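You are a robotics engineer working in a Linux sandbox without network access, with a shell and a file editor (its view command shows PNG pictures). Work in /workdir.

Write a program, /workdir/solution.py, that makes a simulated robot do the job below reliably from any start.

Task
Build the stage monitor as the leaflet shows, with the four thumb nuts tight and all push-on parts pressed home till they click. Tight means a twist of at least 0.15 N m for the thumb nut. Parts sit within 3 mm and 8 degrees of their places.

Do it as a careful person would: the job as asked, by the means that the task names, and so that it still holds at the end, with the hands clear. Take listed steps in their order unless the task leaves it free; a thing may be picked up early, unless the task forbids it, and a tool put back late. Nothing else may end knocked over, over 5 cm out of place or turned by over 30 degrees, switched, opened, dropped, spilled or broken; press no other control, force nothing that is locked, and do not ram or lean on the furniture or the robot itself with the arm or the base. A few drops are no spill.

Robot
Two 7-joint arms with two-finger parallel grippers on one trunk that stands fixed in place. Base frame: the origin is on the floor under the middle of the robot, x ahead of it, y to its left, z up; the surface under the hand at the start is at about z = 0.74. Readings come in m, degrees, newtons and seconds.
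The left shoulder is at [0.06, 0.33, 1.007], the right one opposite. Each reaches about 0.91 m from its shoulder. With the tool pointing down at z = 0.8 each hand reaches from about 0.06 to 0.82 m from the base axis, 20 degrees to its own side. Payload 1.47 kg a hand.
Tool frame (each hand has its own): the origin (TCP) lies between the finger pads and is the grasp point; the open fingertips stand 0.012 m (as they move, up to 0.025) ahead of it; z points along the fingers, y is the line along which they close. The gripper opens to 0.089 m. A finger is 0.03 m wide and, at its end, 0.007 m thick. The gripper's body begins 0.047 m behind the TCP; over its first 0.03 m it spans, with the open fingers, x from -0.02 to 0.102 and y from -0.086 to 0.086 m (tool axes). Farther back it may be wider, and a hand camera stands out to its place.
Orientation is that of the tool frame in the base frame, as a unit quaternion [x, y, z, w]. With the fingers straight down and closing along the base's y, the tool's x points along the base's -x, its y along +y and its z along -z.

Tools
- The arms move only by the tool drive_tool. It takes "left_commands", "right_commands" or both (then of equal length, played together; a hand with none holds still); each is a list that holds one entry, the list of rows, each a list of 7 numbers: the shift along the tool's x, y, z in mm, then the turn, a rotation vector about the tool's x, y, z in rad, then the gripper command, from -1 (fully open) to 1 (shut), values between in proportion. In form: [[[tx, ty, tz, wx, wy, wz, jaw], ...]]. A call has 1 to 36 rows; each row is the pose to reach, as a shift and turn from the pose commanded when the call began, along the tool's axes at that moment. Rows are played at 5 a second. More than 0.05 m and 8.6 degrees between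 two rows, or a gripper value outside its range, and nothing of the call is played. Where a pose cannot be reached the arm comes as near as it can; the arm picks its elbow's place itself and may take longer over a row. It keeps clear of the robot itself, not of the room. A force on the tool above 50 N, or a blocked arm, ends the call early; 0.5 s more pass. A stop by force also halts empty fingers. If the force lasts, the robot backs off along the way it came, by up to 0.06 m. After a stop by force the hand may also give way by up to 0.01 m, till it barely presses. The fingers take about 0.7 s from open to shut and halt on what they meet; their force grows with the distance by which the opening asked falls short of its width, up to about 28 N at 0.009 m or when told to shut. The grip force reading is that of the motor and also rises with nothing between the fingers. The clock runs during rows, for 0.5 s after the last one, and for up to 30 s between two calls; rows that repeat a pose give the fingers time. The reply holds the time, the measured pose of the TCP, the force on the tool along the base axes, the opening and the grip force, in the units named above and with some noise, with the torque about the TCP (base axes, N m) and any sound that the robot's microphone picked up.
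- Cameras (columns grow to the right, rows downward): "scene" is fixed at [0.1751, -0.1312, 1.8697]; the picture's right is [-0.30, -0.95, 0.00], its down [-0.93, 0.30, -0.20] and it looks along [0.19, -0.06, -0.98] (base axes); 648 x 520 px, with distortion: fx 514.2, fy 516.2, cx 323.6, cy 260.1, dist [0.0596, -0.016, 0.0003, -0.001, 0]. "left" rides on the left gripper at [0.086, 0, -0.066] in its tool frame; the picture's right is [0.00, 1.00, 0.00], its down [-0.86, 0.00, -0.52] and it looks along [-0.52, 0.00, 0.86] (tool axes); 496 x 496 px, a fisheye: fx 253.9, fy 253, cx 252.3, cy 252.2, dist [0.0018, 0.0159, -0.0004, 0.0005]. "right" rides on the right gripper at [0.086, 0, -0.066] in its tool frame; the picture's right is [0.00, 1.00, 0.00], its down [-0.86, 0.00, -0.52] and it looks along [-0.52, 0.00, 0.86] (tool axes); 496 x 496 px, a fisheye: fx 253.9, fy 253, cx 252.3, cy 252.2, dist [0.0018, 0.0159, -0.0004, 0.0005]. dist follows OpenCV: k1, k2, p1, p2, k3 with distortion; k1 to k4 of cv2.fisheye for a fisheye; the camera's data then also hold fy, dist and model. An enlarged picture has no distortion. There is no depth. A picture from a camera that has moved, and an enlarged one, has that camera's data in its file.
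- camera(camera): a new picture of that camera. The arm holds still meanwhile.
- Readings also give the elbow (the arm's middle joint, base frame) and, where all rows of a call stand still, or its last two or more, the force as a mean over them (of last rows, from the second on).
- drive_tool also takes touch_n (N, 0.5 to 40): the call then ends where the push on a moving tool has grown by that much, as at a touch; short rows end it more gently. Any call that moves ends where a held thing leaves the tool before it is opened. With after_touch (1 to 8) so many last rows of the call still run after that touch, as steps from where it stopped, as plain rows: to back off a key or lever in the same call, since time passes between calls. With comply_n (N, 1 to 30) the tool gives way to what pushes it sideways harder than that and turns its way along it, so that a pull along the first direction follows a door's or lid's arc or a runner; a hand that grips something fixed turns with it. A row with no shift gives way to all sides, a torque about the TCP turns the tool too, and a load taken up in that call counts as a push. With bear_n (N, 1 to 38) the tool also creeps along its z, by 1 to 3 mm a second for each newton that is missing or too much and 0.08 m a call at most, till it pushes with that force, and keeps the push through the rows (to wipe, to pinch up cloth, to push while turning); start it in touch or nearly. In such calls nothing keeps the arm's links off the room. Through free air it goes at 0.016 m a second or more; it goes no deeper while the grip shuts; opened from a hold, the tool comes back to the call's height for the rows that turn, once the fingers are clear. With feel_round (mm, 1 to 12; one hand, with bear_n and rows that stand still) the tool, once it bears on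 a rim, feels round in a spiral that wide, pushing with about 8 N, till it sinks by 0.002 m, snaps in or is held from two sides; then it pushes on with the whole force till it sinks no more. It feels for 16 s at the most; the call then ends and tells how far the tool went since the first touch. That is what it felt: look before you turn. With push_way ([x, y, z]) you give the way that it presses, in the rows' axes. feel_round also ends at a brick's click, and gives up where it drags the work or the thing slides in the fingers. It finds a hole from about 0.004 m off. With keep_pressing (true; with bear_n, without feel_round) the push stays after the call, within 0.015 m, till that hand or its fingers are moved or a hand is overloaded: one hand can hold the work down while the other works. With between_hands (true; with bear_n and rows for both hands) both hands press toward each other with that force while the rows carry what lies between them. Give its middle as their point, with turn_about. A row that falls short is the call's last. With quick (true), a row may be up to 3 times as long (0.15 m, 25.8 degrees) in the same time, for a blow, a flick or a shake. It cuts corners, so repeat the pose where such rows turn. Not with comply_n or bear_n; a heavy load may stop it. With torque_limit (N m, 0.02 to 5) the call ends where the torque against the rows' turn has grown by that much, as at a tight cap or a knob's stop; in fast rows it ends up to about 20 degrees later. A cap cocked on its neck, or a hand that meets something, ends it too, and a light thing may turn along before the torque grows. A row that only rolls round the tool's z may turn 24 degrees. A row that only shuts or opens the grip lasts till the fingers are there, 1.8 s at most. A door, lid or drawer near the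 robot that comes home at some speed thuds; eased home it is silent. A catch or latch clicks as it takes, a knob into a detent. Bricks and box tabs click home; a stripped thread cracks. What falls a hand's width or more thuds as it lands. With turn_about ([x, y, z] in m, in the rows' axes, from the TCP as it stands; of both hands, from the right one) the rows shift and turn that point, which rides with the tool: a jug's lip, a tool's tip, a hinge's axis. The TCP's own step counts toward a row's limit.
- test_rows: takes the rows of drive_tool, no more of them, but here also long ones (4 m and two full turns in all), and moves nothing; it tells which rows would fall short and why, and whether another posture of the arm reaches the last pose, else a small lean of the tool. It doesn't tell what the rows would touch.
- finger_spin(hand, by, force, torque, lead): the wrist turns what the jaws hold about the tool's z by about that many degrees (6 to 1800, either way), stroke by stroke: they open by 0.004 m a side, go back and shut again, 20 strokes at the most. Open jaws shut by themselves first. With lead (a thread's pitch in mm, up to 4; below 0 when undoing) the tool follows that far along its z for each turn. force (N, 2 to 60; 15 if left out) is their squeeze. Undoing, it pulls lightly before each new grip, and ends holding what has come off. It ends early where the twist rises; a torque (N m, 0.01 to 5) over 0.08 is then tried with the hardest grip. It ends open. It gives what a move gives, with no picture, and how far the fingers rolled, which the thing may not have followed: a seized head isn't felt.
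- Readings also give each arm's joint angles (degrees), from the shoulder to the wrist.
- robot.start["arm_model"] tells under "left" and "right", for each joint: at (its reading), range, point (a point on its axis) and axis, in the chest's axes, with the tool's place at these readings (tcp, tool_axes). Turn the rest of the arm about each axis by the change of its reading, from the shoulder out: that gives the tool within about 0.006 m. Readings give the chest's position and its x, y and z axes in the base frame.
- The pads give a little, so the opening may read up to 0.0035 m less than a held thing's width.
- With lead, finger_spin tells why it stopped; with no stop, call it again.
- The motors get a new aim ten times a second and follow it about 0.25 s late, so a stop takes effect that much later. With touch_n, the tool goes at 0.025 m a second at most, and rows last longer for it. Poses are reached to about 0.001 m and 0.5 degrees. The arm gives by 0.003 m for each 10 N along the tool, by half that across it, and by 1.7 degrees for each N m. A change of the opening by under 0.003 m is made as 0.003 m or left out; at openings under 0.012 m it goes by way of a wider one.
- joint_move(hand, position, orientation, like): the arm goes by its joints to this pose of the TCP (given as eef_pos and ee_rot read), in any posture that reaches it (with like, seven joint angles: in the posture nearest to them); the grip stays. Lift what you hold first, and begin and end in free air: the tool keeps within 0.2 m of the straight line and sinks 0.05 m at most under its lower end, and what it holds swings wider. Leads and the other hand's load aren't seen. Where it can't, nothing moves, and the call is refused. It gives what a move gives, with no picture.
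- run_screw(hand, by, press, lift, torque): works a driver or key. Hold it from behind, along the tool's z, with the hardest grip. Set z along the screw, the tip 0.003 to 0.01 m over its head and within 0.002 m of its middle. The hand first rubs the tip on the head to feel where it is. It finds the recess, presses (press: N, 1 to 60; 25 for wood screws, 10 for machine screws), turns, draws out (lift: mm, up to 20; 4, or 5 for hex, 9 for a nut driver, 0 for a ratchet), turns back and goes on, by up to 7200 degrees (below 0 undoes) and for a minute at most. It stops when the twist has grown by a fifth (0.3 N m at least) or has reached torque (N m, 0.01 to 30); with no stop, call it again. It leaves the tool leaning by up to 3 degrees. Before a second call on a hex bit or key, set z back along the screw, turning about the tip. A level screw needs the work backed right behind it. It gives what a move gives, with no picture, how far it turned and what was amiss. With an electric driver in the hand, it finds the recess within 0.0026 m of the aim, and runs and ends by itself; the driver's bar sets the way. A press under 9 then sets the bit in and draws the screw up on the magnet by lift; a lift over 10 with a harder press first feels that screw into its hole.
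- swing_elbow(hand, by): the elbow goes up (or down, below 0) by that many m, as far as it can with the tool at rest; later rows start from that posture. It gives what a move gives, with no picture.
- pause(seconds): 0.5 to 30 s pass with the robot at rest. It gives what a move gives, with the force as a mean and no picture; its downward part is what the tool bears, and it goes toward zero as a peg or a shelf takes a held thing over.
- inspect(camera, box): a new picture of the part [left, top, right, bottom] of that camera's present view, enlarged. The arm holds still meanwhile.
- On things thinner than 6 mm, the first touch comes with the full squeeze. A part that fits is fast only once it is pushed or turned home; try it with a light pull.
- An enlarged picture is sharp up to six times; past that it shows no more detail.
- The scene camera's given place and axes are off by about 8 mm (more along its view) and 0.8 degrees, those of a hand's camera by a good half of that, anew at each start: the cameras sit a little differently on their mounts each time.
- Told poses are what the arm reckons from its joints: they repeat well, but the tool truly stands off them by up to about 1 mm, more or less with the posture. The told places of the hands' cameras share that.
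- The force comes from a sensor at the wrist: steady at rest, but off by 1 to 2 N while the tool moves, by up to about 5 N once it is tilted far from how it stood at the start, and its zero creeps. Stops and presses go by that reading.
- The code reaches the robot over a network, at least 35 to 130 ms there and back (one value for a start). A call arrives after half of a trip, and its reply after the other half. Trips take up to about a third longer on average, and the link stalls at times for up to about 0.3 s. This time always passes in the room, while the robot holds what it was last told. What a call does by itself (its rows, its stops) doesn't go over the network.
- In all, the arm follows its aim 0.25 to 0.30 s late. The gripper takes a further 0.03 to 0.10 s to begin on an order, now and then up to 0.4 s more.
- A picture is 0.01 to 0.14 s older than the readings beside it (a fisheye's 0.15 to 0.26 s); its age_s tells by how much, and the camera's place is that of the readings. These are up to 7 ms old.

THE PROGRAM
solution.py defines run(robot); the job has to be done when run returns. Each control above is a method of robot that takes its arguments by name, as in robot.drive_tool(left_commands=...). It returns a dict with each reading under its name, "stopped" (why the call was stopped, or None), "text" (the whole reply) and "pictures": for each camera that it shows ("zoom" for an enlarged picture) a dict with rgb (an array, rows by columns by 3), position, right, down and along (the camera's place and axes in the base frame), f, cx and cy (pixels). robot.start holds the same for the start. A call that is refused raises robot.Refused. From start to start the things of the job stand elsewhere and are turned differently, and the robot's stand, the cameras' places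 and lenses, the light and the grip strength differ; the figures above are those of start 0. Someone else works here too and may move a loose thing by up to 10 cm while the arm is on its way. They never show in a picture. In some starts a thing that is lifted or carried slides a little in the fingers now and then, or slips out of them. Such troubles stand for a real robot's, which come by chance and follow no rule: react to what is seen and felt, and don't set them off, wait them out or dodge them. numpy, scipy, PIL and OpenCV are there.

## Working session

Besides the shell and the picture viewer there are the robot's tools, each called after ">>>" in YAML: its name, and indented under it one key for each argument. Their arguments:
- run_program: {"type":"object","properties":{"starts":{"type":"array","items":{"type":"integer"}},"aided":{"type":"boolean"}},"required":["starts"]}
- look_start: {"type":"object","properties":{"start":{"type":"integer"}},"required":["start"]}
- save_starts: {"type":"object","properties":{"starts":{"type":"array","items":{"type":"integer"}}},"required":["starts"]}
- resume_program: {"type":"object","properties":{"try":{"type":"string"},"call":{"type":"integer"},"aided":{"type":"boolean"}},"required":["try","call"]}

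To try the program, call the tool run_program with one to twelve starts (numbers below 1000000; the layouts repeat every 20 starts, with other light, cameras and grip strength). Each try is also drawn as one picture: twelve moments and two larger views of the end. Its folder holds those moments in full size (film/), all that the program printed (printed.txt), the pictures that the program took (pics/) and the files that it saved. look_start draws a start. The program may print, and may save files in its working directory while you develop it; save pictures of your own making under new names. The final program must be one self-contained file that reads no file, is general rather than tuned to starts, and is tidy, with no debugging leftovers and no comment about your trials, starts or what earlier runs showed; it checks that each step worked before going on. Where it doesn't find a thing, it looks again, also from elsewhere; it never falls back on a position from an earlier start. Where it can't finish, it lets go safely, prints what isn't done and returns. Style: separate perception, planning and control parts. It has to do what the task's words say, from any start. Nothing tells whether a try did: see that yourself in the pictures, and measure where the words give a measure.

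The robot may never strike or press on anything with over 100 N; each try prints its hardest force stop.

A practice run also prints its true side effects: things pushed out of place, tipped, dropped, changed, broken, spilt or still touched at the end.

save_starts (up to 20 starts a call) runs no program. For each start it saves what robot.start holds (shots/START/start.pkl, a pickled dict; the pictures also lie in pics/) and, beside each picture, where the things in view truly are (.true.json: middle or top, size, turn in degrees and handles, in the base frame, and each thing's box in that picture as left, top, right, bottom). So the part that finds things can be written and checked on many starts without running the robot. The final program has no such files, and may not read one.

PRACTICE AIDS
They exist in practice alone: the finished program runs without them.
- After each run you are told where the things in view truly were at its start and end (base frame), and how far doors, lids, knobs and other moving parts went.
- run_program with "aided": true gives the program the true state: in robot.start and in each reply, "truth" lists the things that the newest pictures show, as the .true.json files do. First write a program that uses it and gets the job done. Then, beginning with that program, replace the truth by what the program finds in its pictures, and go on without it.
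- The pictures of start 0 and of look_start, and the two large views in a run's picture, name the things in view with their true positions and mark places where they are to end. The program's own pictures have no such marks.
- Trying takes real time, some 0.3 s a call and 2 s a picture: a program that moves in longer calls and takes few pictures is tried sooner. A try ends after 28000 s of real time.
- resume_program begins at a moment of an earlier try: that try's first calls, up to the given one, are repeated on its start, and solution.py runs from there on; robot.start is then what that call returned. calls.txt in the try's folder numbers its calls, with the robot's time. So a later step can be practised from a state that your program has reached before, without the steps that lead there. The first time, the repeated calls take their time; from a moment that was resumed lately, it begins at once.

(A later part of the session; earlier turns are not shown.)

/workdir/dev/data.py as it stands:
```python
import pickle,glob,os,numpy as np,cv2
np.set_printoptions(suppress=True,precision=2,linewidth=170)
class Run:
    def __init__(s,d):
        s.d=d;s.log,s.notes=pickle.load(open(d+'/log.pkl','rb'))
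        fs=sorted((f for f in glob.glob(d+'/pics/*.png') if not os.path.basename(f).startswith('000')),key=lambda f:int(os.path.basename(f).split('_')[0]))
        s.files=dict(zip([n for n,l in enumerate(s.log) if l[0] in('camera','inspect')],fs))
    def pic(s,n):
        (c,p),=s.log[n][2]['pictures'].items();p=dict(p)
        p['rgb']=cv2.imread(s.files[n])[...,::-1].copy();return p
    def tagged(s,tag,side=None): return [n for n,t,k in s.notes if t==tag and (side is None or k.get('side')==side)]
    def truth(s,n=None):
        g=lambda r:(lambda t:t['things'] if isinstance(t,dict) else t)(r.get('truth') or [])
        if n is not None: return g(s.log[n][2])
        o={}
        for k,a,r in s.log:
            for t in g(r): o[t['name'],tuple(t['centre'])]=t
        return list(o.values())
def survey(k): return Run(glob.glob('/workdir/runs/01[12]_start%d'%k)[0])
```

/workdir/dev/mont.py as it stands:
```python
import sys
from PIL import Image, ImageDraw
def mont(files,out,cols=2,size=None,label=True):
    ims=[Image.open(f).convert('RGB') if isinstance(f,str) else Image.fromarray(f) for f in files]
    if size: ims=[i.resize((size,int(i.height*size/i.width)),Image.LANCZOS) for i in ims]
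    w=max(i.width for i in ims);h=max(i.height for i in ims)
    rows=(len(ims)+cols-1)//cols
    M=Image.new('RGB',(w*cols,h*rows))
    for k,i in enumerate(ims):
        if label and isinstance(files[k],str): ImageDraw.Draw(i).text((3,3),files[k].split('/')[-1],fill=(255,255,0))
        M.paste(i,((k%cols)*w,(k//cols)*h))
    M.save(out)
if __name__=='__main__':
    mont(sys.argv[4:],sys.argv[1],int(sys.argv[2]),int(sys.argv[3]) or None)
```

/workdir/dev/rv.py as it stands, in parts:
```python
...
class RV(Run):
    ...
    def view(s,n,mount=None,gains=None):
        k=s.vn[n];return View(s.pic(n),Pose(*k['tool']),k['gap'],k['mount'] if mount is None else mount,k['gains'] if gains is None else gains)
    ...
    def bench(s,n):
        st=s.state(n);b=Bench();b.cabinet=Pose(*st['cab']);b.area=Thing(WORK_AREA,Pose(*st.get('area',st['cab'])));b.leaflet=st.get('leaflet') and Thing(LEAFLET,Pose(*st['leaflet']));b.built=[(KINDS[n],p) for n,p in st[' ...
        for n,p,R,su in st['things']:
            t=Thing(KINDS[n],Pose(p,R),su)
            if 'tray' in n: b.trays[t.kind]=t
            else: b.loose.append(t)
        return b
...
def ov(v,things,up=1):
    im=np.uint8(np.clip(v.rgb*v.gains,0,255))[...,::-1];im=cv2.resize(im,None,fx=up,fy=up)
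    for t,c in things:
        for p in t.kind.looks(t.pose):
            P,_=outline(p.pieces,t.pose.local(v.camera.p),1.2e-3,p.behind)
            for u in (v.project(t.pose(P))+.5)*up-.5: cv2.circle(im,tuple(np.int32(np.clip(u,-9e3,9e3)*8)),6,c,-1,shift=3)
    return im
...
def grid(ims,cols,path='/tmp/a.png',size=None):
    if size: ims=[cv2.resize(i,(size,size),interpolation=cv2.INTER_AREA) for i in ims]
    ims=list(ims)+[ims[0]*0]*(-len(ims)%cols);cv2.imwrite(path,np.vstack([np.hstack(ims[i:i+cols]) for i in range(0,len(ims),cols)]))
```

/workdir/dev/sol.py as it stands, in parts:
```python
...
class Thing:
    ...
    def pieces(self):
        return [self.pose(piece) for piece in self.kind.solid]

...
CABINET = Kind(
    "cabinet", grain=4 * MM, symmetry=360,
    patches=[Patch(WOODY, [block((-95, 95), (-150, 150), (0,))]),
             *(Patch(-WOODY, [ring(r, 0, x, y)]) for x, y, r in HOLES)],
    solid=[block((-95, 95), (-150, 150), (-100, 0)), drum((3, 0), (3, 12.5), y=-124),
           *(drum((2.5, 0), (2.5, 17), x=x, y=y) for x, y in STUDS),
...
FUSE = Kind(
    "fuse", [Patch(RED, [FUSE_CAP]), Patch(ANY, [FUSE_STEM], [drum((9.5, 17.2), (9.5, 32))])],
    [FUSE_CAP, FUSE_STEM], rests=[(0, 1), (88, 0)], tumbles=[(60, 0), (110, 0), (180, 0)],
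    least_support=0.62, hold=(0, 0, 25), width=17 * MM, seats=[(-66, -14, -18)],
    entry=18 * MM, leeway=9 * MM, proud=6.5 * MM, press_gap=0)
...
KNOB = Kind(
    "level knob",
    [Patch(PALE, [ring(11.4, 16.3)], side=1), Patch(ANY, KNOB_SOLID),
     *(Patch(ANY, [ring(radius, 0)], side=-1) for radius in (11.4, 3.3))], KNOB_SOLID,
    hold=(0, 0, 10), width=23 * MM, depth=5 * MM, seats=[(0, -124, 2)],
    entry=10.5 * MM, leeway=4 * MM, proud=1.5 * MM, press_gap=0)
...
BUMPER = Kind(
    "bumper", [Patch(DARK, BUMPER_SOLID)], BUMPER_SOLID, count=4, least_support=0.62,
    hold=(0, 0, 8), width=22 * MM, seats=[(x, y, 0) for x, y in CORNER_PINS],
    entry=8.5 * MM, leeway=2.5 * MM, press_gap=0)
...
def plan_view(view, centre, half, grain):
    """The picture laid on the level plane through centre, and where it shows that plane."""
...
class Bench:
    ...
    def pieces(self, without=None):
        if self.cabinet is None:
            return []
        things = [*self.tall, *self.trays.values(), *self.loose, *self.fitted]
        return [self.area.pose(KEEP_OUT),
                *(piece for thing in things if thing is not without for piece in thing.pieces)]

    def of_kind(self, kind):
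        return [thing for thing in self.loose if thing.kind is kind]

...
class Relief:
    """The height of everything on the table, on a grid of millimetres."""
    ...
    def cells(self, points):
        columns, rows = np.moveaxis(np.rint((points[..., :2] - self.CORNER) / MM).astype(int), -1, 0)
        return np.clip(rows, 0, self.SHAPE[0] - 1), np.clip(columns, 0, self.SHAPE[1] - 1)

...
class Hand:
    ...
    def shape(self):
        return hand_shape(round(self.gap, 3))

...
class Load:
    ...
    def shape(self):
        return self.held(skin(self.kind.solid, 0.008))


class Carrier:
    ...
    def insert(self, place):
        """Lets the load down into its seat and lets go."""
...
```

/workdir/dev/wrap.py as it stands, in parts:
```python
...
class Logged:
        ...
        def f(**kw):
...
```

>>> run_program:
  starts: [20,21,29,30,32,38,33,22]
  aided: true

```text
start 20: the program ran to its end; ended at 2533 s after 1911 calls; force stops 9, the hardest at 55 N; side effects: sm fuse is still touched; picture: runs/017_start20/film.png
truly, at the start (base frame, m): woofer gasket middle [0.36, 0.139, 0.755], turned -88.0 degrees; yellow-cone woofer middle [0.542, 0.184, 0.782], turned 74.0 degrees; dome tweeter middle [0.537, -0.445, 0.763], turned -90.0 degrees; port tube middle [0.561, -0.535, 0.764], turned -94.0 degrees; port tube middle [0.546, -0.609, 0.764], turned 167.0 degrees; thumb nut middle [0.416, -0.473, 0.751], turned -49.0 degrees; thumb nut middle [0.297, -0.553, 0.751], turned -41.0 degrees; thumb nut middle [0.372, -0.562, 0.751], turned 29.0 degrees; thumb nut middle [0.495, -0.547, 0.751], turned -12.0 degrees; tweeter horn middle [0.39, -0.67, 0.752], turned -9.0 degrees; guard bar middle [0.435, 0.064, 0.751],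 turned 113.0 degrees; guard bar middle [0.485, 0.003, 0.771], turned -88.0 degrees; rubber bumper middle [0.31, -0.43, 0.753], turned -90.0 degrees; rubber bumper middle [0.31, -0.486, 0.753], turned -90.0 degrees; rubber bumper middle [0.425, -0.563, 0.753], turned 146.0 degrees; rubber bumper middle [0.28, -0.621, 0.753], turned -123.0 degrees
truly, at the end (base frame, m): woofer gasket middle [0.36, 0.139, 0.755], turned -88.0 degrees; yellow-cone woofer middle [0.542, 0.184, 0.782], turned 74.0 degrees; dome tweeter middle [0.444, -0.265, 0.838], turned -86.0 degrees; port tube middle [0.563, -0.535, 0.764], turned -48.0 degrees; port tube middle [0.549, -0.618, 0.764], turned -112.0 degrees; thumb nut middle [0.416, -0.473, 0.751], turned -49.0 degrees; thumb nut middle [0.298, -0.553, 0.751], turned -41.0 degrees; thumb nut middle [0.373, -0.562, 0.751], turned 29.0 degrees; thumb nut middle [0.496, -0.547, 0.751], turned -12.0 degrees; tweeter horn middle [0.39, -0.67, 0.752], turned -9.0 degrees; guard bar middle [0.435, 0.064, 0.751], turned 113.0 degrees; guard bar middle [0.485, 0.003, 0.771], turned -88.0 degrees; rubber bumper middle [0.31, -0.43, 0.753], turned -90.0 degrees; rubber bumper middle [0.31, -0.486, 0.753], turned -90.0 degrees; rubber bumper middle [0.426, -0.563, 0.753], turned 146.0 degrees; rubber bumper middle [0.281, -0.621, 0.753], turned -123.0 degrees

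start 21: the program ran to its end; ended at 1436 s after 862 calls; force stops 8, the hardest at 53 N; side effects: none; picture: runs/017_start21/film.png
truly, at the start (base frame, m): woofer gasket middle [0.472, 0.137, 0.755], turned -90.0 degrees; yellow-cone woofer middle [0.643, 0.121, 0.782], turned 86.0 degrees; dome tweeter middle [0.637, -0.445, 0.763], turned -90.0 degrees; port tube middle [0.644, -0.549, 0.764], turned -155.0 degrees; port tube middle [0.637, -0.6, 0.774], turned -90.0 degrees; thumb nut middle [0.48, -0.43, 0.751], turned -90.0 degrees; thumb nut middle [0.421, -0.532, 0.751], turned -10.0 degrees; thumb nut middle [0.471, -0.587, 0.751], turned -19.0 degrees; thumb nut middle [0.586, -0.618, 0.751], turned 67.0 degrees; tweeter horn middle [0.56, -0.457, 0.757], turned 31.0 degrees; guard bar middle [0.593, 0.039, 0.771], turned -90.0 degrees; guard bar middle [0.593, -0.003, 0.771], turned -90.0 degrees; rubber bumper middle [0.383, -0.444, 0.753], turned -2.0 degrees; rubber bumper middle [0.438, -0.463, 0.753], turned -178.0 degrees; rubber bumper middle [0.382, -0.554, 0.753], turned -39.0 degrees; rubber bumper middle [0.457, -0.529, 0.753], turned 1.0 degrees
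truly, at the end (base frame, m): woofer gasket middle [0.472, 0.137, 0.755], turned -90.0 degrees; yellow-cone woofer middle [0.643, 0.121, 0.782], turned 86.0 degrees; dome tweeter middle [0.543, -0.264, 0.838], turned -14.0 degrees; port tube middle [0.644, -0.549, 0.764], turned -155.0 degrees; port tube middle [0.637, -0.6, 0.774], turned -90.0 degrees; thumb nut middle [0.48, -0.43, 0.751], turned -90.0 degrees; thumb nut middle [0.421, -0.532, 0.751], turned -10.0 degrees; thumb nut middle [0.471, -0.587, 0.751], turned -19.0 degrees; thumb nut middle [0.586, -0.618, 0.751], turned 67.0 degrees; tweeter horn middle [0.56, -0.457, 0.757], turned 31.0 degrees; guard bar middle [0.593, 0.039, 0.771], turned -90.0 degrees; guard bar middle [0.593, -0.003, 0.771], turned -90.0 degrees; rubber bumper middle [0.383, -0.444, 0.753], turned -2.0 degrees; rubber bumper middle [0.438, -0.463, 0.753], turned -178.0 degrees; rubber bumper middle [0.382, -0.554, 0.753], turned -39.0 degrees; rubber bumper middle [0.457, -0.529, 0.753], turned 1.0 degrees

start 29: the program ran to its end; ended at 582 s after 353 calls; force stops 9, the hardest at 54 N; side effects: none; picture: runs/017_start29/film.png
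truly, at the start (base frame, m): woofer gasket middle [0.474, 0.153, 0.755], turned -94.0 degrees; yellow-cone woofer middle [0.626, 0.144, 0.782], turned -94.0 degrees; dome tweeter middle [0.637, -0.445, 0.763], turned -90.0 degrees; port tube middle [0.637, -0.525, 0.774], turned -90.0 degrees; port tube middle [0.609, -0.604, 0.764], turned 148.0 degrees; thumb nut middle [0.496, -0.671, 0.746], turned 59.0 degrees; thumb nut middle [0.38, -0.544, 0.751], turned 144.0 degrees; thumb nut middle [0.517, -0.539, 0.751], turned -144.0 degrees; thumb nut middle [0.476, -0.513, 0.751], turned -7.0 degrees; tweeter horn middle [0.555, -0.445, 0.757], turned -90.0 degrees; guard bar middle [0.589, 0.048, 0.771], turned -94.0 degrees; guard bar middle [0.586, 0.006, 0.771], turned -94.0 degrees; rubber bumper middle [0.41, -0.485, 0.753], turned -142.0 degrees; rubber bumper middle [0.405, -0.669, 0.748], turned -90.0 degrees; rubber bumper middle [0.423, -0.543, 0.753], turned -157.0 degrees; rubber bumper middle [0.41, -0.598, 0.753], turned -90.0 degrees
truly, at the end (base frame, m): woofer gasket middle [0.474, 0.153, 0.755], turned -94.0 degrees; yellow-cone woofer middle [0.626, 0.144, 0.782], turned -94.0 degrees; dome tweeter middle [0.547, -0.264, 0.838], turned -91.0 degrees; port tube middle [0.637, -0.525, 0.774], turned -90.0 degrees; port tube middle [0.608, -0.606, 0.764], turned -161.0 degrees; thumb nut middle [0.496, -0.671, 0.746], turned 59.0 degrees; thumb nut middle [0.38, -0.544, 0.751], turned 144.0 degrees; thumb nut middle [0.517, -0.539, 0.751], turned -144.0 degrees; thumb nut middle [0.476, -0.513, 0.751], turned -7.0 degrees; tweeter horn middle [0.555, -0.445, 0.757], turned -90.0 degrees; guard bar middle [0.589, 0.048, 0.771], turned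 -94.0 degrees; guard bar middle [0.586, 0.006, 0.771], turned -94.0 degrees; rubber bumper middle [0.41, -0.485, 0.753], turned -142.0 degrees; rubber bumper middle [0.405, -0.669, 0.748], turned -90.0 degrees; rubber bumper middle [0.423, -0.543, 0.753], turned -157.0 degrees; rubber bumper middle [0.41, -0.598, 0.753], turned -90.0 degrees

start 30: the program ran to its end; ended at 652 s after 398 calls; force stops 9, the hardest at 56 N; side effects: none; picture: runs/017_start30/film.png
truly, at the start (base frame, m): woofer gasket middle [0.424, 0.152, 0.755], turned -91.0 degrees; yellow-cone woofer middle [0.576, 0.151, 0.782], turned -91.0 degrees; dome tweeter middle [0.587, -0.445, 0.763], turned -90.0 degrees; port tube middle [0.587, -0.525, 0.774], turned -90.0 degrees; port tube middle [0.587, -0.6, 0.774], turned -90.0 degrees; thumb nut middle [0.408, -0.444, 0.751], turned 68.0 degrees; thumb nut middle [0.541, -0.57, 0.751], turned -172.0 degrees; thumb nut middle [0.43, -0.542, 0.751], turned -90.0 degrees; thumb nut middle [0.43, -0.598, 0.751], turned -90.0 degrees; tweeter horn middle [0.495, -0.471, 0.757], turned 0.0 degrees; guard bar middle [0.544, 0.053, 0.771], turned -91.0 degrees; guard bar middle [0.544, 0.011, 0.771], turned -91.0 degrees; rubber bumper middle [0.36, -0.43, 0.753], turned -90.0 degrees; rubber bumper middle [0.543, -0.671, 0.748], turned 135.0 degrees; rubber bumper middle [0.369, -0.526, 0.753], turned 8.0 degrees; rubber bumper middle [0.388, -0.596, 0.753], turned -3.0 degrees
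truly, at the end (base frame, m): woofer gasket middle [0.424, 0.152, 0.755], turned -91.0 degrees; yellow-cone woofer middle [0.576, 0.151, 0.782], turned -91.0 degrees; dome tweeter middle [0.492, -0.265, 0.838], turned -45.0 degrees; port tube middle [0.567, -0.478, 0.764], turned -143.0 degrees; port tube middle [0.587, -0.6, 0.774], turned -90.0 degrees; thumb nut middle [0.408, -0.444, 0.751], turned 68.0 degrees; thumb nut middle [0.541, -0.57, 0.751], turned -172.0 degrees; thumb nut middle [0.43, -0.542, 0.751], turned -90.0 degrees; thumb nut middle [0.43, -0.598, 0.751], turned -90.0 degrees; tweeter horn middle [0.495, -0.471, 0.757], turned 0.0 degrees; guard bar middle [0.544, 0.053, 0.771], turned -91.0 degrees; guard bar middle [0.544, 0.011, 0.771], turned -91.0 degrees; rubber bumper middle [0.36, -0.43, 0.753], turned -90.0 degrees; rubber bumper middle [0.543, -0.671, 0.748], turned 135.0 degrees; rubber bumper middle [0.369, -0.526, 0.753], turned 8.0 degrees; rubber bumper middle [0.388, -0.596, 0.753], turned -3.0 degrees

start 32: the program ran to its end; ended at 1248 s after 772 calls; force stops 9, the hardest at 53 N; side effects: sm fuse is still touched; picture: runs/017_start32/film.png
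truly, at the start (base frame, m): woofer gasket middle [0.347, 0.154, 0.755], turned -94.0 degrees; yellow-cone woofer middle [0.509, 0.172, 0.782], turned -173.0 degrees; dome tweeter middle [0.537, -0.445, 0.763], turned -90.0 degrees; port tube middle [0.537, -0.525, 0.774], turned -90.0 degrees; port tube middle [0.537, -0.6, 0.774], turned -90.0 degrees; thumb nut middle [0.329, -0.67, 0.746], turned -136.0 degrees; thumb nut middle [0.475, -0.545, 0.751], turned -83.0 degrees; thumb nut middle [0.282, -0.506, 0.751], turned 14.0 degrees; thumb nut middle [0.371, -0.571, 0.751], turned -38.0 degrees; tweeter horn middle [0.455, -0.445, 0.757], turned -90.0 degrees; guard bar middle [0.461, 0.047, 0.771], turned -94.0 degrees; guard bar middle [0.458, 0.005, 0.771], turned -94.0 degrees; rubber bumper middle [0.31, -0.43, 0.753], turned -90.0 degrees; rubber bumper middle [0.322, -0.469, 0.753], turned 135.0 degrees; rubber bumper middle [0.31, -0.542, 0.753], turned -90.0 degrees; rubber bumper middle [0.386, -0.485, 0.753], turned -179.0 degrees
truly, at the end (base frame, m): woofer gasket middle [0.347, 0.154, 0.755], turned -94.0 degrees; yellow-cone woofer middle [0.509, 0.172, 0.782], turned -173.0 degrees; dome tweeter middle [0.448, -0.264, 0.838], turned -44.0 degrees; port tube middle [0.537, -0.525, 0.774], turned -90.0 degrees; port tube middle [0.537, -0.6, 0.774], turned -90.0 degrees; thumb nut middle [0.329, -0.67, 0.746], turned -136.0 degrees; thumb nut middle [0.475, -0.545, 0.751], turned -83.0 degrees; thumb nut middle [0.282, -0.506, 0.751], turned 14.0 degrees; thumb nut middle [0.371, -0.571, 0.751], turned -38.0 degrees; tweeter horn middle [0.455, -0.445, 0.757], turned -90.0 degrees; guard bar middle [0.461, 0.047, 0.771], turned -94.0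 degrees; guard bar middle [0.458, 0.005, 0.771], turned -94.0 degrees; rubber bumper middle [0.31, -0.43, 0.753], turned -90.0 degrees; rubber bumper middle [0.322, -0.469, 0.753], turned 135.0 degrees; rubber bumper middle [0.31, -0.542, 0.753], turned -90.0 degrees; rubber bumper middle [0.386, -0.485, 0.753], turned -179.0 degrees

start 38: the program ran to its end; ended at 3060 s after 2260 calls; force stops 11, the hardest at 56 N; side effects: none; picture: runs/017_start38/film.png
truly, at the start (base frame, m): woofer gasket middle [0.393, 0.082, 0.755], turned -90.0 degrees; yellow-cone woofer middle [0.563, 0.091, 0.782], turned 44.0 degrees; dome tweeter middle [0.587, -0.495, 0.763], turned -90.0 degrees; port tube middle [0.597, -0.555, 0.764], turned 142.0 degrees; port tube middle [0.562, -0.642, 0.764], turned 10.0 degrees; thumb nut middle [0.427, -0.522, 0.751], turned -50.0 degrees; thumb nut middle [0.647, -0.638, 0.746], turned -172.0 degrees; thumb nut middle [0.398, -0.58, 0.751], turned 38.0 degrees; thumb nut middle [0.459, -0.638, 0.751], turned -117.0 degrees; tweeter horn middle [0.505, -0.495, 0.757], turned -90.0 degrees; guard bar middle [0.514, -0.016, 0.771], turned -90.0 degrees; guard bar middle [0.515, -0.058, 0.771], turned -90.0 degrees; rubber bumper middle [0.383, -0.478, 0.753], turned -131.0 degrees; rubber bumper middle [0.339, -0.514, 0.753], turned -66.0 degrees; rubber bumper middle [0.331, -0.596, 0.753], turned -161.0 degrees; rubber bumper middle [0.61, -0.648, 0.753], turned -1.0 degrees
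truly, at the end (base frame, m): woofer gasket middle [0.393, 0.082, 0.755], turned -90.0 degrees; yellow-cone woofer middle [0.563, 0.091, 0.782], turned 44.0 degrees; dome tweeter middle [0.492, -0.315, 0.838], turned -50.0 degrees; port tube middle [0.597, -0.555, 0.764], turned 142.0 degrees; port tube middle [0.562, -0.642, 0.764], turned 10.0 degrees; thumb nut middle [0.427, -0.522, 0.751], turned -50.0 degrees; thumb nut middle [0.647, -0.638, 0.746], turned -172.0 degrees; thumb nut middle [0.398, -0.58, 0.751], turned 38.0 degrees; thumb nut middle [0.458, -0.638, 0.751], turned -117.0 degrees; tweeter horn middle [0.505, -0.495, 0.757], turned -90.0 degrees; guard bar middle [0.514, -0.016, 0.771], turned -90.0 degrees; guard bar middle [0.515, -0.058, 0.771], turned -90.0 degrees; rubber bumper middle [0.383, -0.478, 0.753], turned -131.0 degrees; rubber bumper middle [0.339, -0.514, 0.753], turned -66.0 degrees; rubber bumper middle [0.33, -0.595, 0.753], turned -162.0 degrees; rubber bumper middle [0.609, -0.648, 0.753], turned -1.0 degrees

start 33: the program ran to its end; ended at 1101 s after 646 calls; force stops 9, the hardest at 54 N; side effects: none; picture: runs/017_start33/film.png
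truly, at the start (base frame, m): woofer gasket middle [0.367, 0.05, 0.755], turned -94.0 degrees; yellow-cone woofer middle [0.55, 0.046, 0.782], turned -172.0 degrees; dome tweeter middle [0.537, -0.545, 0.763], turned -90.0 degrees; port tube middle [0.534, -0.648, 0.763], turned -163.0 degrees; port tube middle [0.546, -0.712, 0.764], turned -82.0 degrees; thumb nut middle [0.37, -0.528, 0.751], turned -104.0 degrees; thumb nut middle [0.363, -0.596, 0.751], turned -88.0 degrees; thumb nut middle [0.419, -0.643, 0.751], turned 176.0 degrees; thumb nut middle [0.285, -0.719, 0.751], turned -83.0 degrees; tweeter horn middle [0.454, -0.567, 0.757], turned -105.0 degrees; guard bar middle [0.481, -0.057, 0.771], turned -94.0 degrees; guard bar middle [0.477, -0.098, 0.771], turned -94.0 degrees; rubber bumper middle [0.31, -0.53, 0.753], turned -90.0 degrees; rubber bumper middle [0.319, -0.772, 0.748], turned -60.0 degrees; rubber bumper middle [0.31, -0.642, 0.753], turned -90.0 degrees; rubber bumper middle [0.377, -0.658, 0.753], turned 161.0 degrees
truly, at the end (base frame, m): woofer gasket middle [0.367, 0.05, 0.755], turned -94.0 degrees; yellow-cone woofer middle [0.55, 0.046, 0.782], turned -172.0 degrees; dome tweeter middle [0.445, -0.365, 0.838], turned -90.0 degrees; port tube middle [0.534, -0.648, 0.764], turned -163.0 degrees; port tube middle [0.546, -0.712, 0.763], turned -83.0 degrees; thumb nut middle [0.37, -0.528, 0.751], turned -104.0 degrees; thumb nut middle [0.363, -0.596, 0.751], turned -88.0 degrees; thumb nut middle [0.419, -0.643, 0.751], turned 176.0 degrees; thumb nut middle [0.285, -0.719, 0.751], turned -83.0 degrees; tweeter horn middle [0.454, -0.567, 0.757], turned -105.0 degrees; guard bar middle [0.481, -0.057, 0.771], turned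 -94.0 degrees; guard bar middle [0.477, -0.098, 0.771], turned -94.0 degrees; rubber bumper middle [0.31, -0.53, 0.753], turned -90.0 degrees; rubber bumper middle [0.319, -0.772, 0.748], turned -60.0 degrees; rubber bumper middle [0.31, -0.642, 0.753], turned -90.0 degrees; rubber bumper middle [0.377, -0.658, 0.753], turned 161.0 degrees

start 22: the program ran to its end; ended at 1103 s after 642 calls; force stops 9, the hardest at 54 N; side effects: none; picture: runs/017_start22/film.png
truly, at the start (base frame, m): woofer gasket middle [0.344, 0.143, 0.755], turned -89.0 degrees; yellow-cone woofer middle [0.496, 0.145, 0.782], turned -89.0 degrees; dome tweeter middle [0.537, -0.445, 0.763], turned -90.0 degrees; port tube middle [0.482, -0.487, 0.763], turned -33.0 degrees; port tube middle [0.537, -0.6, 0.774], turned -90.0 degrees; thumb nut middle [0.38, -0.43, 0.751], turned -90.0 degrees; thumb nut middle [0.312, -0.532, 0.751], turned 14.0 degrees; thumb nut middle [0.416, -0.625, 0.751], turned 155.0 degrees; thumb nut middle [0.44, -0.519, 0.751], turned -137.0 degrees; tweeter horn middle [0.455, -0.445, 0.757], turned -90.0 degrees; guard bar middle [0.507, 0.237, 0.752], turned 91.0 degrees; guard bar middle [0.466, 0.004, 0.771], turned -89.0 degrees; rubber bumper middle [0.322, -0.443, 0.753], turned -134.0 degrees; rubber bumper middle [0.31, -0.486, 0.753], turned -90.0 degrees; rubber bumper middle [0.449, -0.566, 0.753], turned 157.0 degrees; rubber bumper middle [0.487, -0.612, 0.753], turned -119.0 degrees
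truly, at the end (base frame, m): woofer gasket middle [0.344, 0.143, 0.755], turned -89.0 degrees; yellow-cone woofer middle [0.496, 0.145, 0.782], turned -89.0 degrees; dome tweeter middle [0.445, -0.265, 0.838], turned -45.0 degrees; port tube middle [0.482, -0.487, 0.763], turned -33.0 degrees; port tube middle [0.537, -0.6, 0.774], turned -90.0 degrees; thumb nut middle [0.38, -0.43, 0.751], turned -90.0 degrees; thumb nut middle [0.312, -0.532, 0.751], turned 14.0 degrees; thumb nut middle [0.416, -0.625, 0.751], turned 155.0 degrees; thumb nut middle [0.44, -0.519, 0.751], turned -137.0 degrees; tweeter horn middle [0.455, -0.445, 0.757], turned -90.0 degrees; guard bar middle [0.507, 0.237, 0.752], turned 91.0 degrees; guard bar middle [0.466, 0.004, 0.771], turned -89.0 degrees; rubber bumper middle [0.322, -0.443, 0.753], turned -134.0 degrees; rubber bumper middle [0.31, -0.486, 0.753], turned -90.0 degrees; rubber bumper middle [0.449, -0.566, 0.753], turned 157.0 degrees; rubber bumper middle [0.487, -0.612, 0.753], turned -119.0 degrees
```

```bash
cd /workdir/runs; for s in 29 30 33 22; do echo "#### $s"; grep -E "^# (>>|====|PICK|DRAG|SETD|LETGO|gauge|study|search|admit|wall|Trace)" 017_start$s/log.txt | grep -v -E "tweeter \(0|did not click" | uniq | cut -c1-190 | head -48; done
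```

```text
#### 29
# search [0.54 -0.54 0.74] 4s missing ['woofer', 'gasket', 'guard bar'] weak []
# search [0.54 0.12 0.74] 4s missing [] weak []
# PICK r [637 -445 760] t0 c0.2(g0.0 p0.0 u0.1) gap60 h60/60 t0/0 lift0.8
# LETGO tweeter [541 -265 836] t0 s1.00 above aim 0.1
# gauge -0.8 clicks 0
# gauge -0.5 clicks 0
# gauge -0.7 clicks 0
# gauge -0.3 clicks 0
# gauge -0.2 clicks 0
# >> tweeter: the right hand's move ended early: stopped in row 2 (right hand): the held thing left the tool; the commanded pose is now the measured one
# gauge -0.7 clicks 0
# gauge -0.5 clicks 0
# gauge 1.0 clicks 0
# gauge -0.8 clicks 0
# >> tweeter: the right hand's move ended early: stopped in row 2 (right hand): the held thing left the tool; the commanded pose is now the measured one
# gauge -0.7 clicks 0
# gauge -0.3 clicks 0
# gauge -0.8 clicks 0
# gauge 0.0 clicks 0
# gauge -0.7 clicks 0
# gauge -0.6 clicks 0
# ==== fuse (-66, -14, -18) call 267 t 456
# DRAG fuse [460 -552 753] t89 s0.84 [19.3 -5.2 0.0] h0 [0.0 0.0 24.3]
# study fuse [460 -550 753] t86 s0.76 [307, 311, 315] -> fuse [460 -550 754] t85 s0.80 4.8s
# admit fuse [460 -550 754] t85 s0.80
# search [0.48 -0.55 0.74] 13s missing [] weak []
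# PICK r [460 -550 754] t85 c6.3(g1.0 p3.0 u1.8) gap23 h-1/-44 t7/78 lift5.5
# LETGO fuse [480 -220 843] t1 s1.00 above aim 5.0
# gauge 6.4 clicks 0
# gauge 0.4 clicks 1
# >> Not done: the tweeter at (0, -60) mm on the cabinet is in its seat but not shown to be fast.
# wall 718 sim 582 calls 353
#### 30
# search [0.48 -0.53 0.74] 4s missing ['woofer', 'gasket', 'guard bar', 'fuse'] weak []
# search [0.48 0.13 0.74] 4s missing ['fuse'] weak []
# study fuse [631 -540 754] t108 s0.79 [108, 112, 116] -> fuse [630 -540 758] t105 s0.78 4.1s
# search [0.48 -0.52 0.74] 9s missing [] weak []
# PICK r [587 -446 760] t0 c0.2(g0.0 p0.0 u0.1) gap60 h-120/-75 t0/0 lift0.8
# LETGO tweeter [491 -265 836] t0 s1.00 above aim 0.1
# gauge -1.1 clicks 0
# gauge -1.0 clicks 0
# gauge -1.1 clicks 0
# gauge -1.3 clicks 0
# gauge -1.1 clicks 0
# gauge -1.2 clicks 0
# >> tweeter: the right hand's move ended early: stopped in row 1 (right hand): the held thing left the tool; the commanded pose is now the measured one
# gauge -1.2 clicks 0
# gauge -1.0 clicks 0
# gauge -1.1 clicks 0
# gauge -1.3 clicks 0
# gauge -1.1 clicks 0
# gauge -1.0 clicks 0
# gauge -1.4 clicks 0
# gauge -1.2 clicks 0
# ==== fuse (-66, -14, -18) call 300 t 501
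# DRAG fuse [630 -540 758] t105 s0.78 [50.0 0.0 0.0] h0 [0.0 0.0 24.3]
# study port tube [567 -479 764] t84 s0.94 [341, 345, 349] -> port tube [567 -479 763] t85 s0.96 4.1s
# admit port tube [567 -479 763] t85 s0.96
# study fuse [633 -540 761] t180 s0.84 [353, 357, 361] -> fuse [640 -540 756] t30 s0.95 4.8s
# admit fuse [640 -540 756] t30 s0.95
# search [0.68 -0.54 0.74] 19s missing [] weak []
# PICK r [640 -540 756] t30 c1.0(g0.8 p0.0 u0.0) gap27 h180/-105 t30/0 lift0.0
# LETGO fuse [425 -219 843] t1 s1.00 above aim 5.5
# gauge 5.1 clicks 0
# gauge 0.2 clicks 1
# >> Not done: the tweeter at (0, -60) mm on the cabinet is in its seat but not shown to be fast.
# wall 788 sim 652 calls 398
#### 33
# search [0.44 -0.64 0.74] 4s missing ['woofer', 'gasket', 'guard bar'] weak []
# search [0.44 0.02 0.74] 4s missing [] weak []
# PICK r [536 -546 760] t0 c0.2(g0.0 p0.0 u0.1) gap60 h-75/-75 t0/0 lift0.8
# LETGO tweeter [440 -365 836] t0 s1.00 above aim 0.1
# gauge -1.0 clicks 0
# gauge -1.1 clicks 0
# gauge -0.6 clicks 0
# gauge -0.5 clicks 0
# gauge -1.0 clicks 0
# gauge -0.9 clicks 0
# gauge -0.8 clicks 0
# gauge -1.1 clicks 0
# gauge 0.2 clicks 0
# gauge -0.7 clicks 0
# gauge -0.9 clicks 0
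# gauge -1.0 clicks 0
# gauge -0.9 clicks 0
# gauge -1.2 clicks 0
# gauge -1.0 clicks 0
# gauge -1.1 clicks 0
# gauge -1.3 clicks 0
# ==== fuse (-66, -14, -18) call 270 t 457
# PICK r [492 -680 753] t90 c4.8(g1.4 p3.0 u0.3) gap27 h-61/-75 t0/2 lift0.0
# SETDOWN [339.5 -707.7 752.9]
# LETGO fuse [335 -692 753] t88 s1.00 above aim -0.3
# study fuse [335 -693 753] t89 s0.93 [311, 315, 319] -> fuse [335 -693 754] t89 s0.84 4.3s
# admit fuse [335 -693 754] t89 s0.84
# search [0.34 -0.69 0.74] 12s missing [] weak []
# PICK r [335 -693 754] t89 c3.0(g1.0 p0.0 u1.7) gap27 h-75/121 t11/78 lift5.5
# >> fuse: the cabinet is not where it was
# SETDOWN [339.3 -708.0 754.2]
# LETGO fuse [335 -692 754] t90 s1.00 above aim -67.6
# ==== fuse (-66, -14, -18) call 346 t 600
# study fuse [335 -693 753] t89 s0.95 [369, 373, 377] -> fuse [335 -693 754] t89 s0.84 4.8s
# admit fuse [335 -693 754] t89 s0.84
# search [0.34 -0.69 0.74] 13s missing [] weak []
# PICK r [335 -693 754] t89 c3.6(g1.0 p0.3 u2.0) gap27 h-75/121 t11/78 lift5.5
# >> fuse: the cabinet is not where it was
# SETDOWN [339.0 -708.4 754.3]
# LETGO fuse [335 -693 755] t90 s1.00 above aim -67.0
# ==== fuse (-66, -14, -18) call 404 t 701
# study fuse [334 -694 753] t89 s0.97 [427, 431, 435] -> fuse [335 -694 754] t90 s0.83 4.4s
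# admit fuse [335 -694 754] t90 s0.83
# search [0.34 -0.69 0.74] 13s missing [] weak []
# PICK r [335 -694 754] t90 c3.8(g1.0 p0.5 u2.0) gap27 h-74/121 t12/78 lift5.5
# >> fuse: the cabinet is not where it was
# SETDOWN [339.0 -709.0 753.9]
# LETGO fuse [334 -694 754] t90 s1.00 above aim -67.4
#### 22
# search [0.44 -0.54 0.74] 4s missing ['woofer', 'gasket', 'guard bar', 'fuse'] weak []
# study guard bar [508 240 751] t106 s0.57 [92, 96, 100] -> guard bar [507 238 752] t112 s0.65 25.8s
# search [0.44 0.12 0.74] 59s missing ['fuse'] weak ['guard bar [507 238 752] t112 s0.65']
# search [0.43 -0.52 0.74] 1s missing ['fuse'] weak ['guard bar [507 238 752] t112 s0.65']
# search [0.33 -0.67 0.74] 0s missing ['fuse'] weak ['guard bar [507 238 752] t112 s0.65']
# study fuse [647 -489 748] t90 s0.99 [150, 154, 158] -> fuse [646 -489 749] t86 s0.83 3.6s
# search [0.53 -0.67 0.74] 6s missing [] weak ['guard bar [507 238 752] t112 s0.65']
# PICK r [537 -445 760] t0 c0.2(g0.0 p0.0 u0.1) gap60 h45/90 t0/0 lift0.8
# LETGO tweeter [440 -265 836] t0 s1.00 above aim 0.5
# gauge -0.7 clicks 0
# gauge -0.9 clicks 0
# gauge -0.8 clicks 0
# gauge -1.0 clicks 0
# gauge -0.7 clicks 0
# gauge 0.6 clicks 0
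# gauge -1.1 clicks 0
# gauge -0.9 clicks 0
# gauge -0.8 clicks 0
# gauge -0.9 clicks 0
# gauge -0.8 clicks 0
# >> tweeter: the right hand's move ended early: stopped in row 2 (right hand): the held thing left the tool; the commanded pose is now the measured one
# gauge -1.1 clicks 0
# gauge -0.7 clicks 0
# gauge -1.2 clicks 0
# >> tweeter: the right hand's move ended early: stopped in row 1 (right hand): the held thing left the tool; the commanded pose is now the measured one
# ==== fuse (-66, -14, -18) call 340 t 562
# PICK r [646 -489 749] t86 c2.0(g1.3 p0.0 u0.5) gap27 h116/135 t8/78 lift1.6
# >> fuse: the cabinet is not where it was
# SETDOWN [638.8 -474.7 748.3]
# LETGO fuse [645 -489 749] t86 s1.00 above aim -74.1
# ==== fuse (-66, -14, -18) call 366 t 618
# study fuse [648 -489 748] t86 s0.75 [385, 389, 393] -> fuse [648 -489 749] t90 s0.82 4.5s
# admit fuse [648 -489 749] t90 s0.82
# search [0.65 -0.49 0.74] 13s missing [] weak ['guard bar [507 238 752] t112 s0.65']
# PICK r [648 -489 749] t90 c3.0(g1.4 p0.3 u1.0) gap27 h115/150 t0/90 lift0.0
# >> fuse: the cabinet is not where it was
# SETDOWN [641.1 -474.5 749.0]
# LETGO fuse [648 -489 749] t90 s1.00 above aim -72.7
# ==== fuse (-66, -14, -18) call 419 t 714
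# study fuse [647 -490 748] t87 s0.85 [438, 442, 446] -> fuse [647 -490 750] t90 s0.82 4.1s
# admit fuse [647 -490 750] t90 s0.82
# search [0.65 -0.49 0.74] 13s missing [] weak ['guard bar [507 238 752] t112 s0.65']
# PICK r [647 -490 750] t90 c3.2(g0.9 p0.6 u1.5) gap27 h114/150 t0/90 lift5.8
# >> fuse: the cabinet is not where it was
# SETDOWN [640.1 -474.9 749.5]
# LETGO fuse [647 -490 749] t90 s1.00 above aim -72.6
# ==== fuse (-66, -14, -18) call 472 t 810
# study fuse [647 -491 748] t85 s0.81 [491, 495, 499] -> fuse [646 -491 749] t90 s0.79 4.5s
```

```bash
cd /workdir/runs; for s in 20 21 32 38; do echo "#### $s"; sed -n '/==== fuse/,$p' 017_start$s/log.txt | grep -E "^# (>>|PICK|DRAG|SETD|LETGO|gauge|study|wall|Trace)"  | uniq | cut -c1-150 | head -22; done; sed -n '/DRAG/,/study/p' 017_start29/log.txt | cut -c1-150 | head -24;  sed -n '/==== fuse/,$p' 017_start22/log.txt | grep -B6 -m1 "not where" | cut -c1-160
```

```text
#### 20
# DRAG fuse [482 -612 753] t90 s0.89 [10.0 17.3 0.0] h90 [0.0 0.0 24.3]
# study fuse [484 -613 753] t89 s0.96 [337, 341, 345] -> fuse [484 -613 754] t91 s0.91 4.8s
# DRAG fuse [484 -613 754] t91 s0.91 [10.0 17.3 0.0] h90 [0.0 0.0 24.3]
# study fuse [485 -613 753] t87 s0.97 [384, 388, 392] -> fuse [484 -614 755] t91 s0.91 4.3s
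# DRAG fuse [484 -614 755] t91 s0.91 [10.0 17.3 0.0] h90 [0.0 0.0 24.3]
# study fuse [487 -614 754] t88 s0.97 [431, 435, 439] -> fuse [486 -614 755] t88 s0.90 4.7s
# DRAG fuse [486 -614 755] t88 s0.90 [5.2 19.3 0.0] h90 [0.0 0.0 24.3]
# study fuse [486 -616 753] t89 s0.99 [478, 482, 486] -> fuse [486 -615 754] t85 s0.82 4.2s
# DRAG fuse [486 -615 754] t85 s0.82 [10.0 17.3 0.0] h90 [0.0 0.0 24.3]
# >> fuse: it still lies awkwardly
# study fuse [482 -617 753] t90 s0.94 [526, 530, 534] -> fuse [481 -617 756] t87 s0.84 4.1s
# DRAG fuse [481 -617 756] t87 s0.84 [14.1 14.1 0.0] h90 [0.0 0.0 24.3]
# study fuse [489 -616 753] t90 s0.92 [573, 577, 581] -> fuse [489 -617 755] t89 s0.85 4.7s
# DRAG fuse [489 -617 755] t89 s0.85 [5.2 19.3 0.0] h90 [0.0 0.0 24.3]
# study fuse [490 -618 753] t91 s0.97 [620, 624, 628] -> fuse [490 -617 756] t87 s0.88 3.3s
# DRAG fuse [490 -617 756] t87 s0.88 [5.2 19.3 0.0] h90 [0.0 0.0 24.3]
# study fuse [493 -618 753] t90 s0.97 [667, 671, 675] -> fuse [492 -617 754] t87 s0.88 3.4s
# DRAG fuse [492 -617 754] t87 s0.88 [5.2 19.3 0.0] h75 [0.0 0.0 24.3]
# study fuse [501 -617 753] t91 s0.96 [714, 718, 722] -> fuse [501 -617 754] t89 s0.87 3.6s
# DRAG fuse [501 -617 754] t89 s0.87 [-5.2 19.3 0.0] h75 [0.0 0.0 24.3]
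# >> fuse: it still lies awkwardly
# study fuse [502 -617 753] t91 s0.94 [762, 766, 770] -> fuse [502 -617 755] t91 s0.84 3.5s
#### 21
# PICK r [521 -598 753] t88 c1.6(g0.6 p1.0 u0.0) gap27 h8/27 t2/2 lift0.0
# SETDOWN [476.0 -493.5 752.9]
# LETGO fuse [490 -487 753] t88 s1.00 above aim -0.6
# study fuse [489 -484 756] t63 s0.74 [344, 348, 352] -> fuse [490 -484 754] t88 s0.91 4.6s
# PICK r [490 -484 754] t88 c2.0(g1.1 p0.0 u0.5) gap27 h-154/150 t2/90 lift1.8
# >> fuse: the cabinet is not where it was
# SETDOWN [475.2 -491.1 752.8]
# LETGO fuse [489 -484 752] t88 s1.00 above aim -70.1
# study fuse [488 -484 758] t110 s0.78 [403, 407, 411] -> fuse [489 -484 754] t91 s0.88 4.7s
# PICK r [489 -484 754] t91 c2.3(g1.4 p0.0 u0.5) gap27 h-154/150 t1/90 lift0.0
# >> fuse: the cabinet is not where it was
# SETDOWN [475.0 -491.1 754.2]
# LETGO fuse [489 -484 754] t91 s1.00 above aim -67.7
# study fuse [490 -486 756] t63 s0.80 [462, 466, 470] -> fuse [490 -486 755] t89 s0.91 4.4s
# PICK r [490 -486 755] t89 c2.6(g0.9 p0.4 u1.0) gap27 h-153/150 t1/90 lift5.8
# >> fuse: the cabinet is not where it was
# SETDOWN [475.7 -493.1 754.5]
# LETGO fuse [490 -486 754] t89 s1.00 above aim -67.9
# study fuse [490 -487 753] t89 s0.72 [521, 525, 529] -> fuse [490 -487 755] t91 s0.85 4.2s
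# PICK r [490 -487 755] t91 c3.1(g0.9 p0.0 u1.8) gap27 h-152/165 t1/90 lift5.8
# >> fuse: the cabinet is not where it was
# SETDOWN [476.0 -494.2 754.8]
#### 32
# DRAG fuse [402 -630 756] t98 s0.85 [-5.2 19.3 0.0] h0 [0.0 0.0 24.3]
# study fuse [408 -621 753] t90 s0.91 [318, 322, 326] -> fuse [408 -621 754] t87 s0.90 4.0s
# DRAG fuse [408 -621 754] t87 s0.90 [-17.3 10.0 0.0] h0 [0.0 0.0 24.3]
# >> fuse: it is no longer where it was
# study fuse [317 -610 753] t86 s0.99 [362, 366, 370] -> fuse [318 -610 755] t85 s0.90 4.4s
# PICK r [318 -610 755] t85 c2.9(g1.3 p0.8 u0.5) gap27 h-22/136 t7/78 lift1.6
# >> fuse: the cabinet is not where it was
# SETDOWN [332.3 -615.8 753.6]
# LETGO fuse [318 -610 755] t85 s1.00 above aim -68.4
# study fuse [318 -611 753] t90 s1.00 [417, 421, 425] -> fuse [318 -611 755] t85 s0.90 4.1s
# PICK r [318 -611 755] t85 c3.5(g1.6 p1.3 u0.4) gap27 h-22/136 t7/78 lift0.0
# >> fuse: the cabinet is not where it was
# SETDOWN [332.7 -616.5 753.1]
# LETGO fuse [318 -611 755] t85 s1.00 above aim -67.7
# study fuse [318 -611 753] t90 s0.99 [472, 476, 480] -> fuse [318 -611 754] t89 s0.83 4.0s
# PICK r [318 -611 754] t89 c3.8(g1.4 p0.4 u1.8) gap27 h-22/151 t1/90 lift0.0
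# >> fuse: the cabinet is not where it was
# SETDOWN [333.1 -617.1 754.0]
# LETGO fuse [318 -611 754] t89 s1.00 above aim -68.0
# study fuse [318 -611 753] t90 s0.97 [527, 531, 535] -> fuse [318 -611 755] t87 s0.88 4.6s
# PICK r [318 -611 755] t87 c2.9(g1.6 p0.6 u0.5) gap27 h-22/136 t9/78 lift0.0
# >> fuse: the cabinet is not where it was
#### 38
# DRAG fuse [477 -671 753] t88 s0.79 [-48.3 12.9 0.0] h-30 [0.0 0.0 24.3]
# study fuse [475 -672 753] t88 s0.81 [307, 311, 315] -> fuse [475 -672 755] t88 s0.90 4.7s
# DRAG fuse [475 -672 755] t88 s0.90 [-48.3 12.9 0.0] h-30 [0.0 0.0 24.3]
# study fuse [475 -672 753] t89 s0.79 [350, 354, 358] -> fuse [475 -672 755] t89 s0.91 4.2s
# DRAG fuse [475 -672 755] t89 s0.91 [-48.3 12.9 0.0] h-30 [0.0 0.0 24.3]
# study fuse [476 -672 753] t88 s0.81 [393, 397, 401] -> fuse [475 -672 756] t88 s0.90 4.8s
# DRAG fuse [475 -672 756] t88 s0.90 [-48.3 12.9 0.0] h15 [0.0 0.0 24.3]
# study fuse [474 -672 753] t88 s0.78 [438, 442, 446] -> fuse [474 -672 754] t88 s0.90 4.2s
# DRAG fuse [474 -672 754] t88 s0.90 [-48.3 12.9 0.0] h-60 [0.0 0.0 24.3]
# >> fuse: it still lies awkwardly
# study fuse [475 -672 753] t89 s0.79 [482, 486, 490] -> fuse [474 -672 756] t88 s0.91 4.3s
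# DRAG fuse [474 -672 756] t88 s0.91 [-48.3 12.9 0.0] h-60 [0.0 0.0 24.3]
# study fuse [475 -672 753] t88 s0.80 [527, 531, 535] -> fuse [474 -672 755] t89 s0.81 4.1s
# DRAG fuse [474 -672 755] t89 s0.81 [-48.3 12.9 0.0] h-45 [0.0 0.0 24.3]
# study fuse [475 -672 753] t88 s0.81 [569, 573, 577] -> fuse [474 -672 756] t87 s0.89 4.9s
# DRAG fuse [474 -672 756] t87 s0.89 [-48.3 12.9 0.0] h90 [0.0 0.0 24.3]
# study fuse [475 -672 753] t88 s0.82 [614, 618, 622] -> fuse [474 -672 756] t87 s0.92 4.9s
# DRAG fuse [474 -672 756] t87 s0.92 [-48.3 12.9 0.0] h0 [0.0 0.0 24.3]
# study fuse [475 -672 753] t88 s0.82 [658, 662, 666] -> fuse [474 -672 754] t89 s0.88 3.4s
# DRAG fuse [474 -672 754] t89 s0.88 [-48.3 12.9 0.0] h105 [0.0 0.0 24.3]
# >> fuse: it still lies awkwardly
# study fuse [475 -672 753] t88 s0.81 [703, 707, 711] -> fuse [474 -672 755] t89 s0.89 3.6s
# DRAG fuse [460 -552 753] t89 s0.84 [19.3 -5.2 0.0] h0 [0.0 0.0 24.3]
268 465 r drive p [552.6, -262.4, 944.5] h121 t0 F [0, 0, 0] gap 32.5   
269 466 r drive p [552.6, -262.4, 944.5] h121 t0 F [0, 0, 0] gap 0.0   
270 469 r joint p [470.1, -552.2, 944.3] h-0 t0 F [0, 0, 0] gap 0.0   
271 470 r pause p [470.1, -552.2, 944.4] h0 t0 F [0, 0, 0] gap 0.0 {'seconds': 0.5}  
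# sight fuse [273] s0.83 [-0.2 1.8 -0.0] [0.2 0.8 1.1] at [459.5 -549.8 753.4] t90
274 473 r drive p [470.1, -549.8, 832.8] h1 t0 F [0, 0, 0] gap 0.0   
275 475 r drive p [470.1, -550.0, 802.2] h1 t0 F [0, 0, 0] gap 0.0 {'touch_n': 8}  
276 476 r pause p [470.2, -550.0, 802.4] h1 t0 F [0, 0, 0] gap 0.0 {'seconds': 0.5}  
# sight fuse [273, 278] s0.92 [0.1 0.0 0.3] [0.2 -0.3 -0.1] at [459.5 -549.8 753.8] t90
279 480 r drive p [470.4, -550.6, 787.3] h1 t0 F [0, 0, 1] gap 0.0 {'touch_n': 3} TOUCH 
#    feel 3 short 4.8 side [0.1 -0.5] T
280 481 r drive p [470.5, -550.9, 787.2] h1 t0 F [-1, 0, 4] gap 0.0   
281 483 r drive p [491.2, -555.3, 789.0] h1 t0 F [0, 0, 7] gap 0.0 {'touch_n': 15}  
282 484 r drive p [490.7, -554.9, 798.6] h1 t0 F [0, 0, 0] gap 0.0   
283 487 r drive p [489.8, -555.3, 944.5] h1 t0 F [0, 0, 0] gap 0.0   
284 491 r joint p [498.5, -554.7, 995.2] h180 t0 F [0, 0, 0] gap 0.0   
285 492 r pause p [498.5, -554.8, 995.0] h180 t0 F [0, 0, 0] gap 0.0 {'seconds': 0.5}  
304 503 r joint p [479.2, -550.0, 955.3] h180 t0 F [0, 0, 0] gap 0.0   
305 504 r pause p [479.4, -549.8, 955.3] h180 t0 F [0, 0, 0] gap 0.0 {'seconds': 0.5}  
308 510 r joint p [449.4, -567.6, 954.9] h60 t0 F [0, 0, 0] gap 0.0   
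309 511 r pause p [449.5, -567.6, 954.9] h60 t0 F [0, 0, 0] gap 0.0 {'seconds': 0.5}  
312 515 r joint p [449.2, -532.4, 954.6] h-60 t0 F [0, 0, 0] gap 0.0   
313 516 r pause p [449.3, -532.4, 954.6] h-60 t0 F [0, 0, 0] gap 0.0 {'seconds': 0.5}  
353 584 r drive p [654.4, -506.7, 768.5] h115 t8 F [0, 0, 0] gap 17.8   
354 592 r drive p [364.6, -206.1, 912.3] h133 t81 F [1, 1, 1] gap 17.8   
355 594 r drive p [364.8, -206.4, 882.1] h133 t81 F [0, 1, 1] gap 17.8 {'touch_n': 8}  
356 596 r pause p [364.7, -206.5, 882.2] h133 t81 F [0, 0, 1] gap 17.8 {'seconds': 0.5}  
# sight_cabinet cabinet [357] s0.04 [0.1 0.0 -0.1] [0.0 0.0 -0.0] at [444.5 -205.4 798.4] t0
# sight_cabinet cabinet [357] s0.04 [1.1 0.3 -0.0] [0.0 0.0 -0.1] at [445.6 -205.2 798.5] t0
# >> fuse: the cabinet is not where it was
```

```bash
cd /workdir/dev; cat > /tmp/t.py <<'EOF'
import sys;sys.path.insert(0,'/workdir/dev')
from rv import *
ims=[];ph=[]
for s in (20,21,29,30,32,33,38):
    r=RV('017_start%d'%s);n=[m for m,t,k in r.notes if t=='state'][-1]
    for m,t,k in r.notes:
        if t=='state' and any(b[0]=='tweeter' for b in k['built']): n=m
    n=[m for m,k in r.adj if k['kind']=='fuse' and k['who']=='sight'][0]
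    b=r.bench([m for m,t,k in r.notes if t=='state'][0]);f=b.of_kind(FUSE)[0]
    b.loose=[t for t in b.loose if t.kind in(FUSE,KNOB,BUMPER)]
    h=Relief(b.pieces()).heights;rr,c=Relief([]).cells(f.middle)
    im=cv2.applyColorMap(np.uint8(np.clip((h[rr-60:rr+60,c-60:c+60]-.74)*8000,0,255)),cv2.COLORMAP_TURBO)
    rgb,_=plan_view(r.view(n-1),f.middle,.06,.001)
    ims.append(im);ph.append(np.uint8(np.clip(rgb,0,255))[...,::-1])
r=RV('017_start22');cv2.imwrite('/tmp/b.png',np.hstack([r.pic(357)['rgb'][...,::-1],ov(r.view(357),[(Thing(CABINET,r.bench(357).cabinet),(0,255,0))])]))
grid(ims+ph,7,size=220)
a=cv2.imread('/tmp/a.png');b=cv2.imread('/tmp/b.png');b=np.pad(b,((0,0),(0,a.shape[1]-b.shape[1]),(0,0)));cv2.imwrite('/tmp/a.png',np.vstack([a,b]))
EOF
python /tmp/t.py
```

```text
(no output)
```

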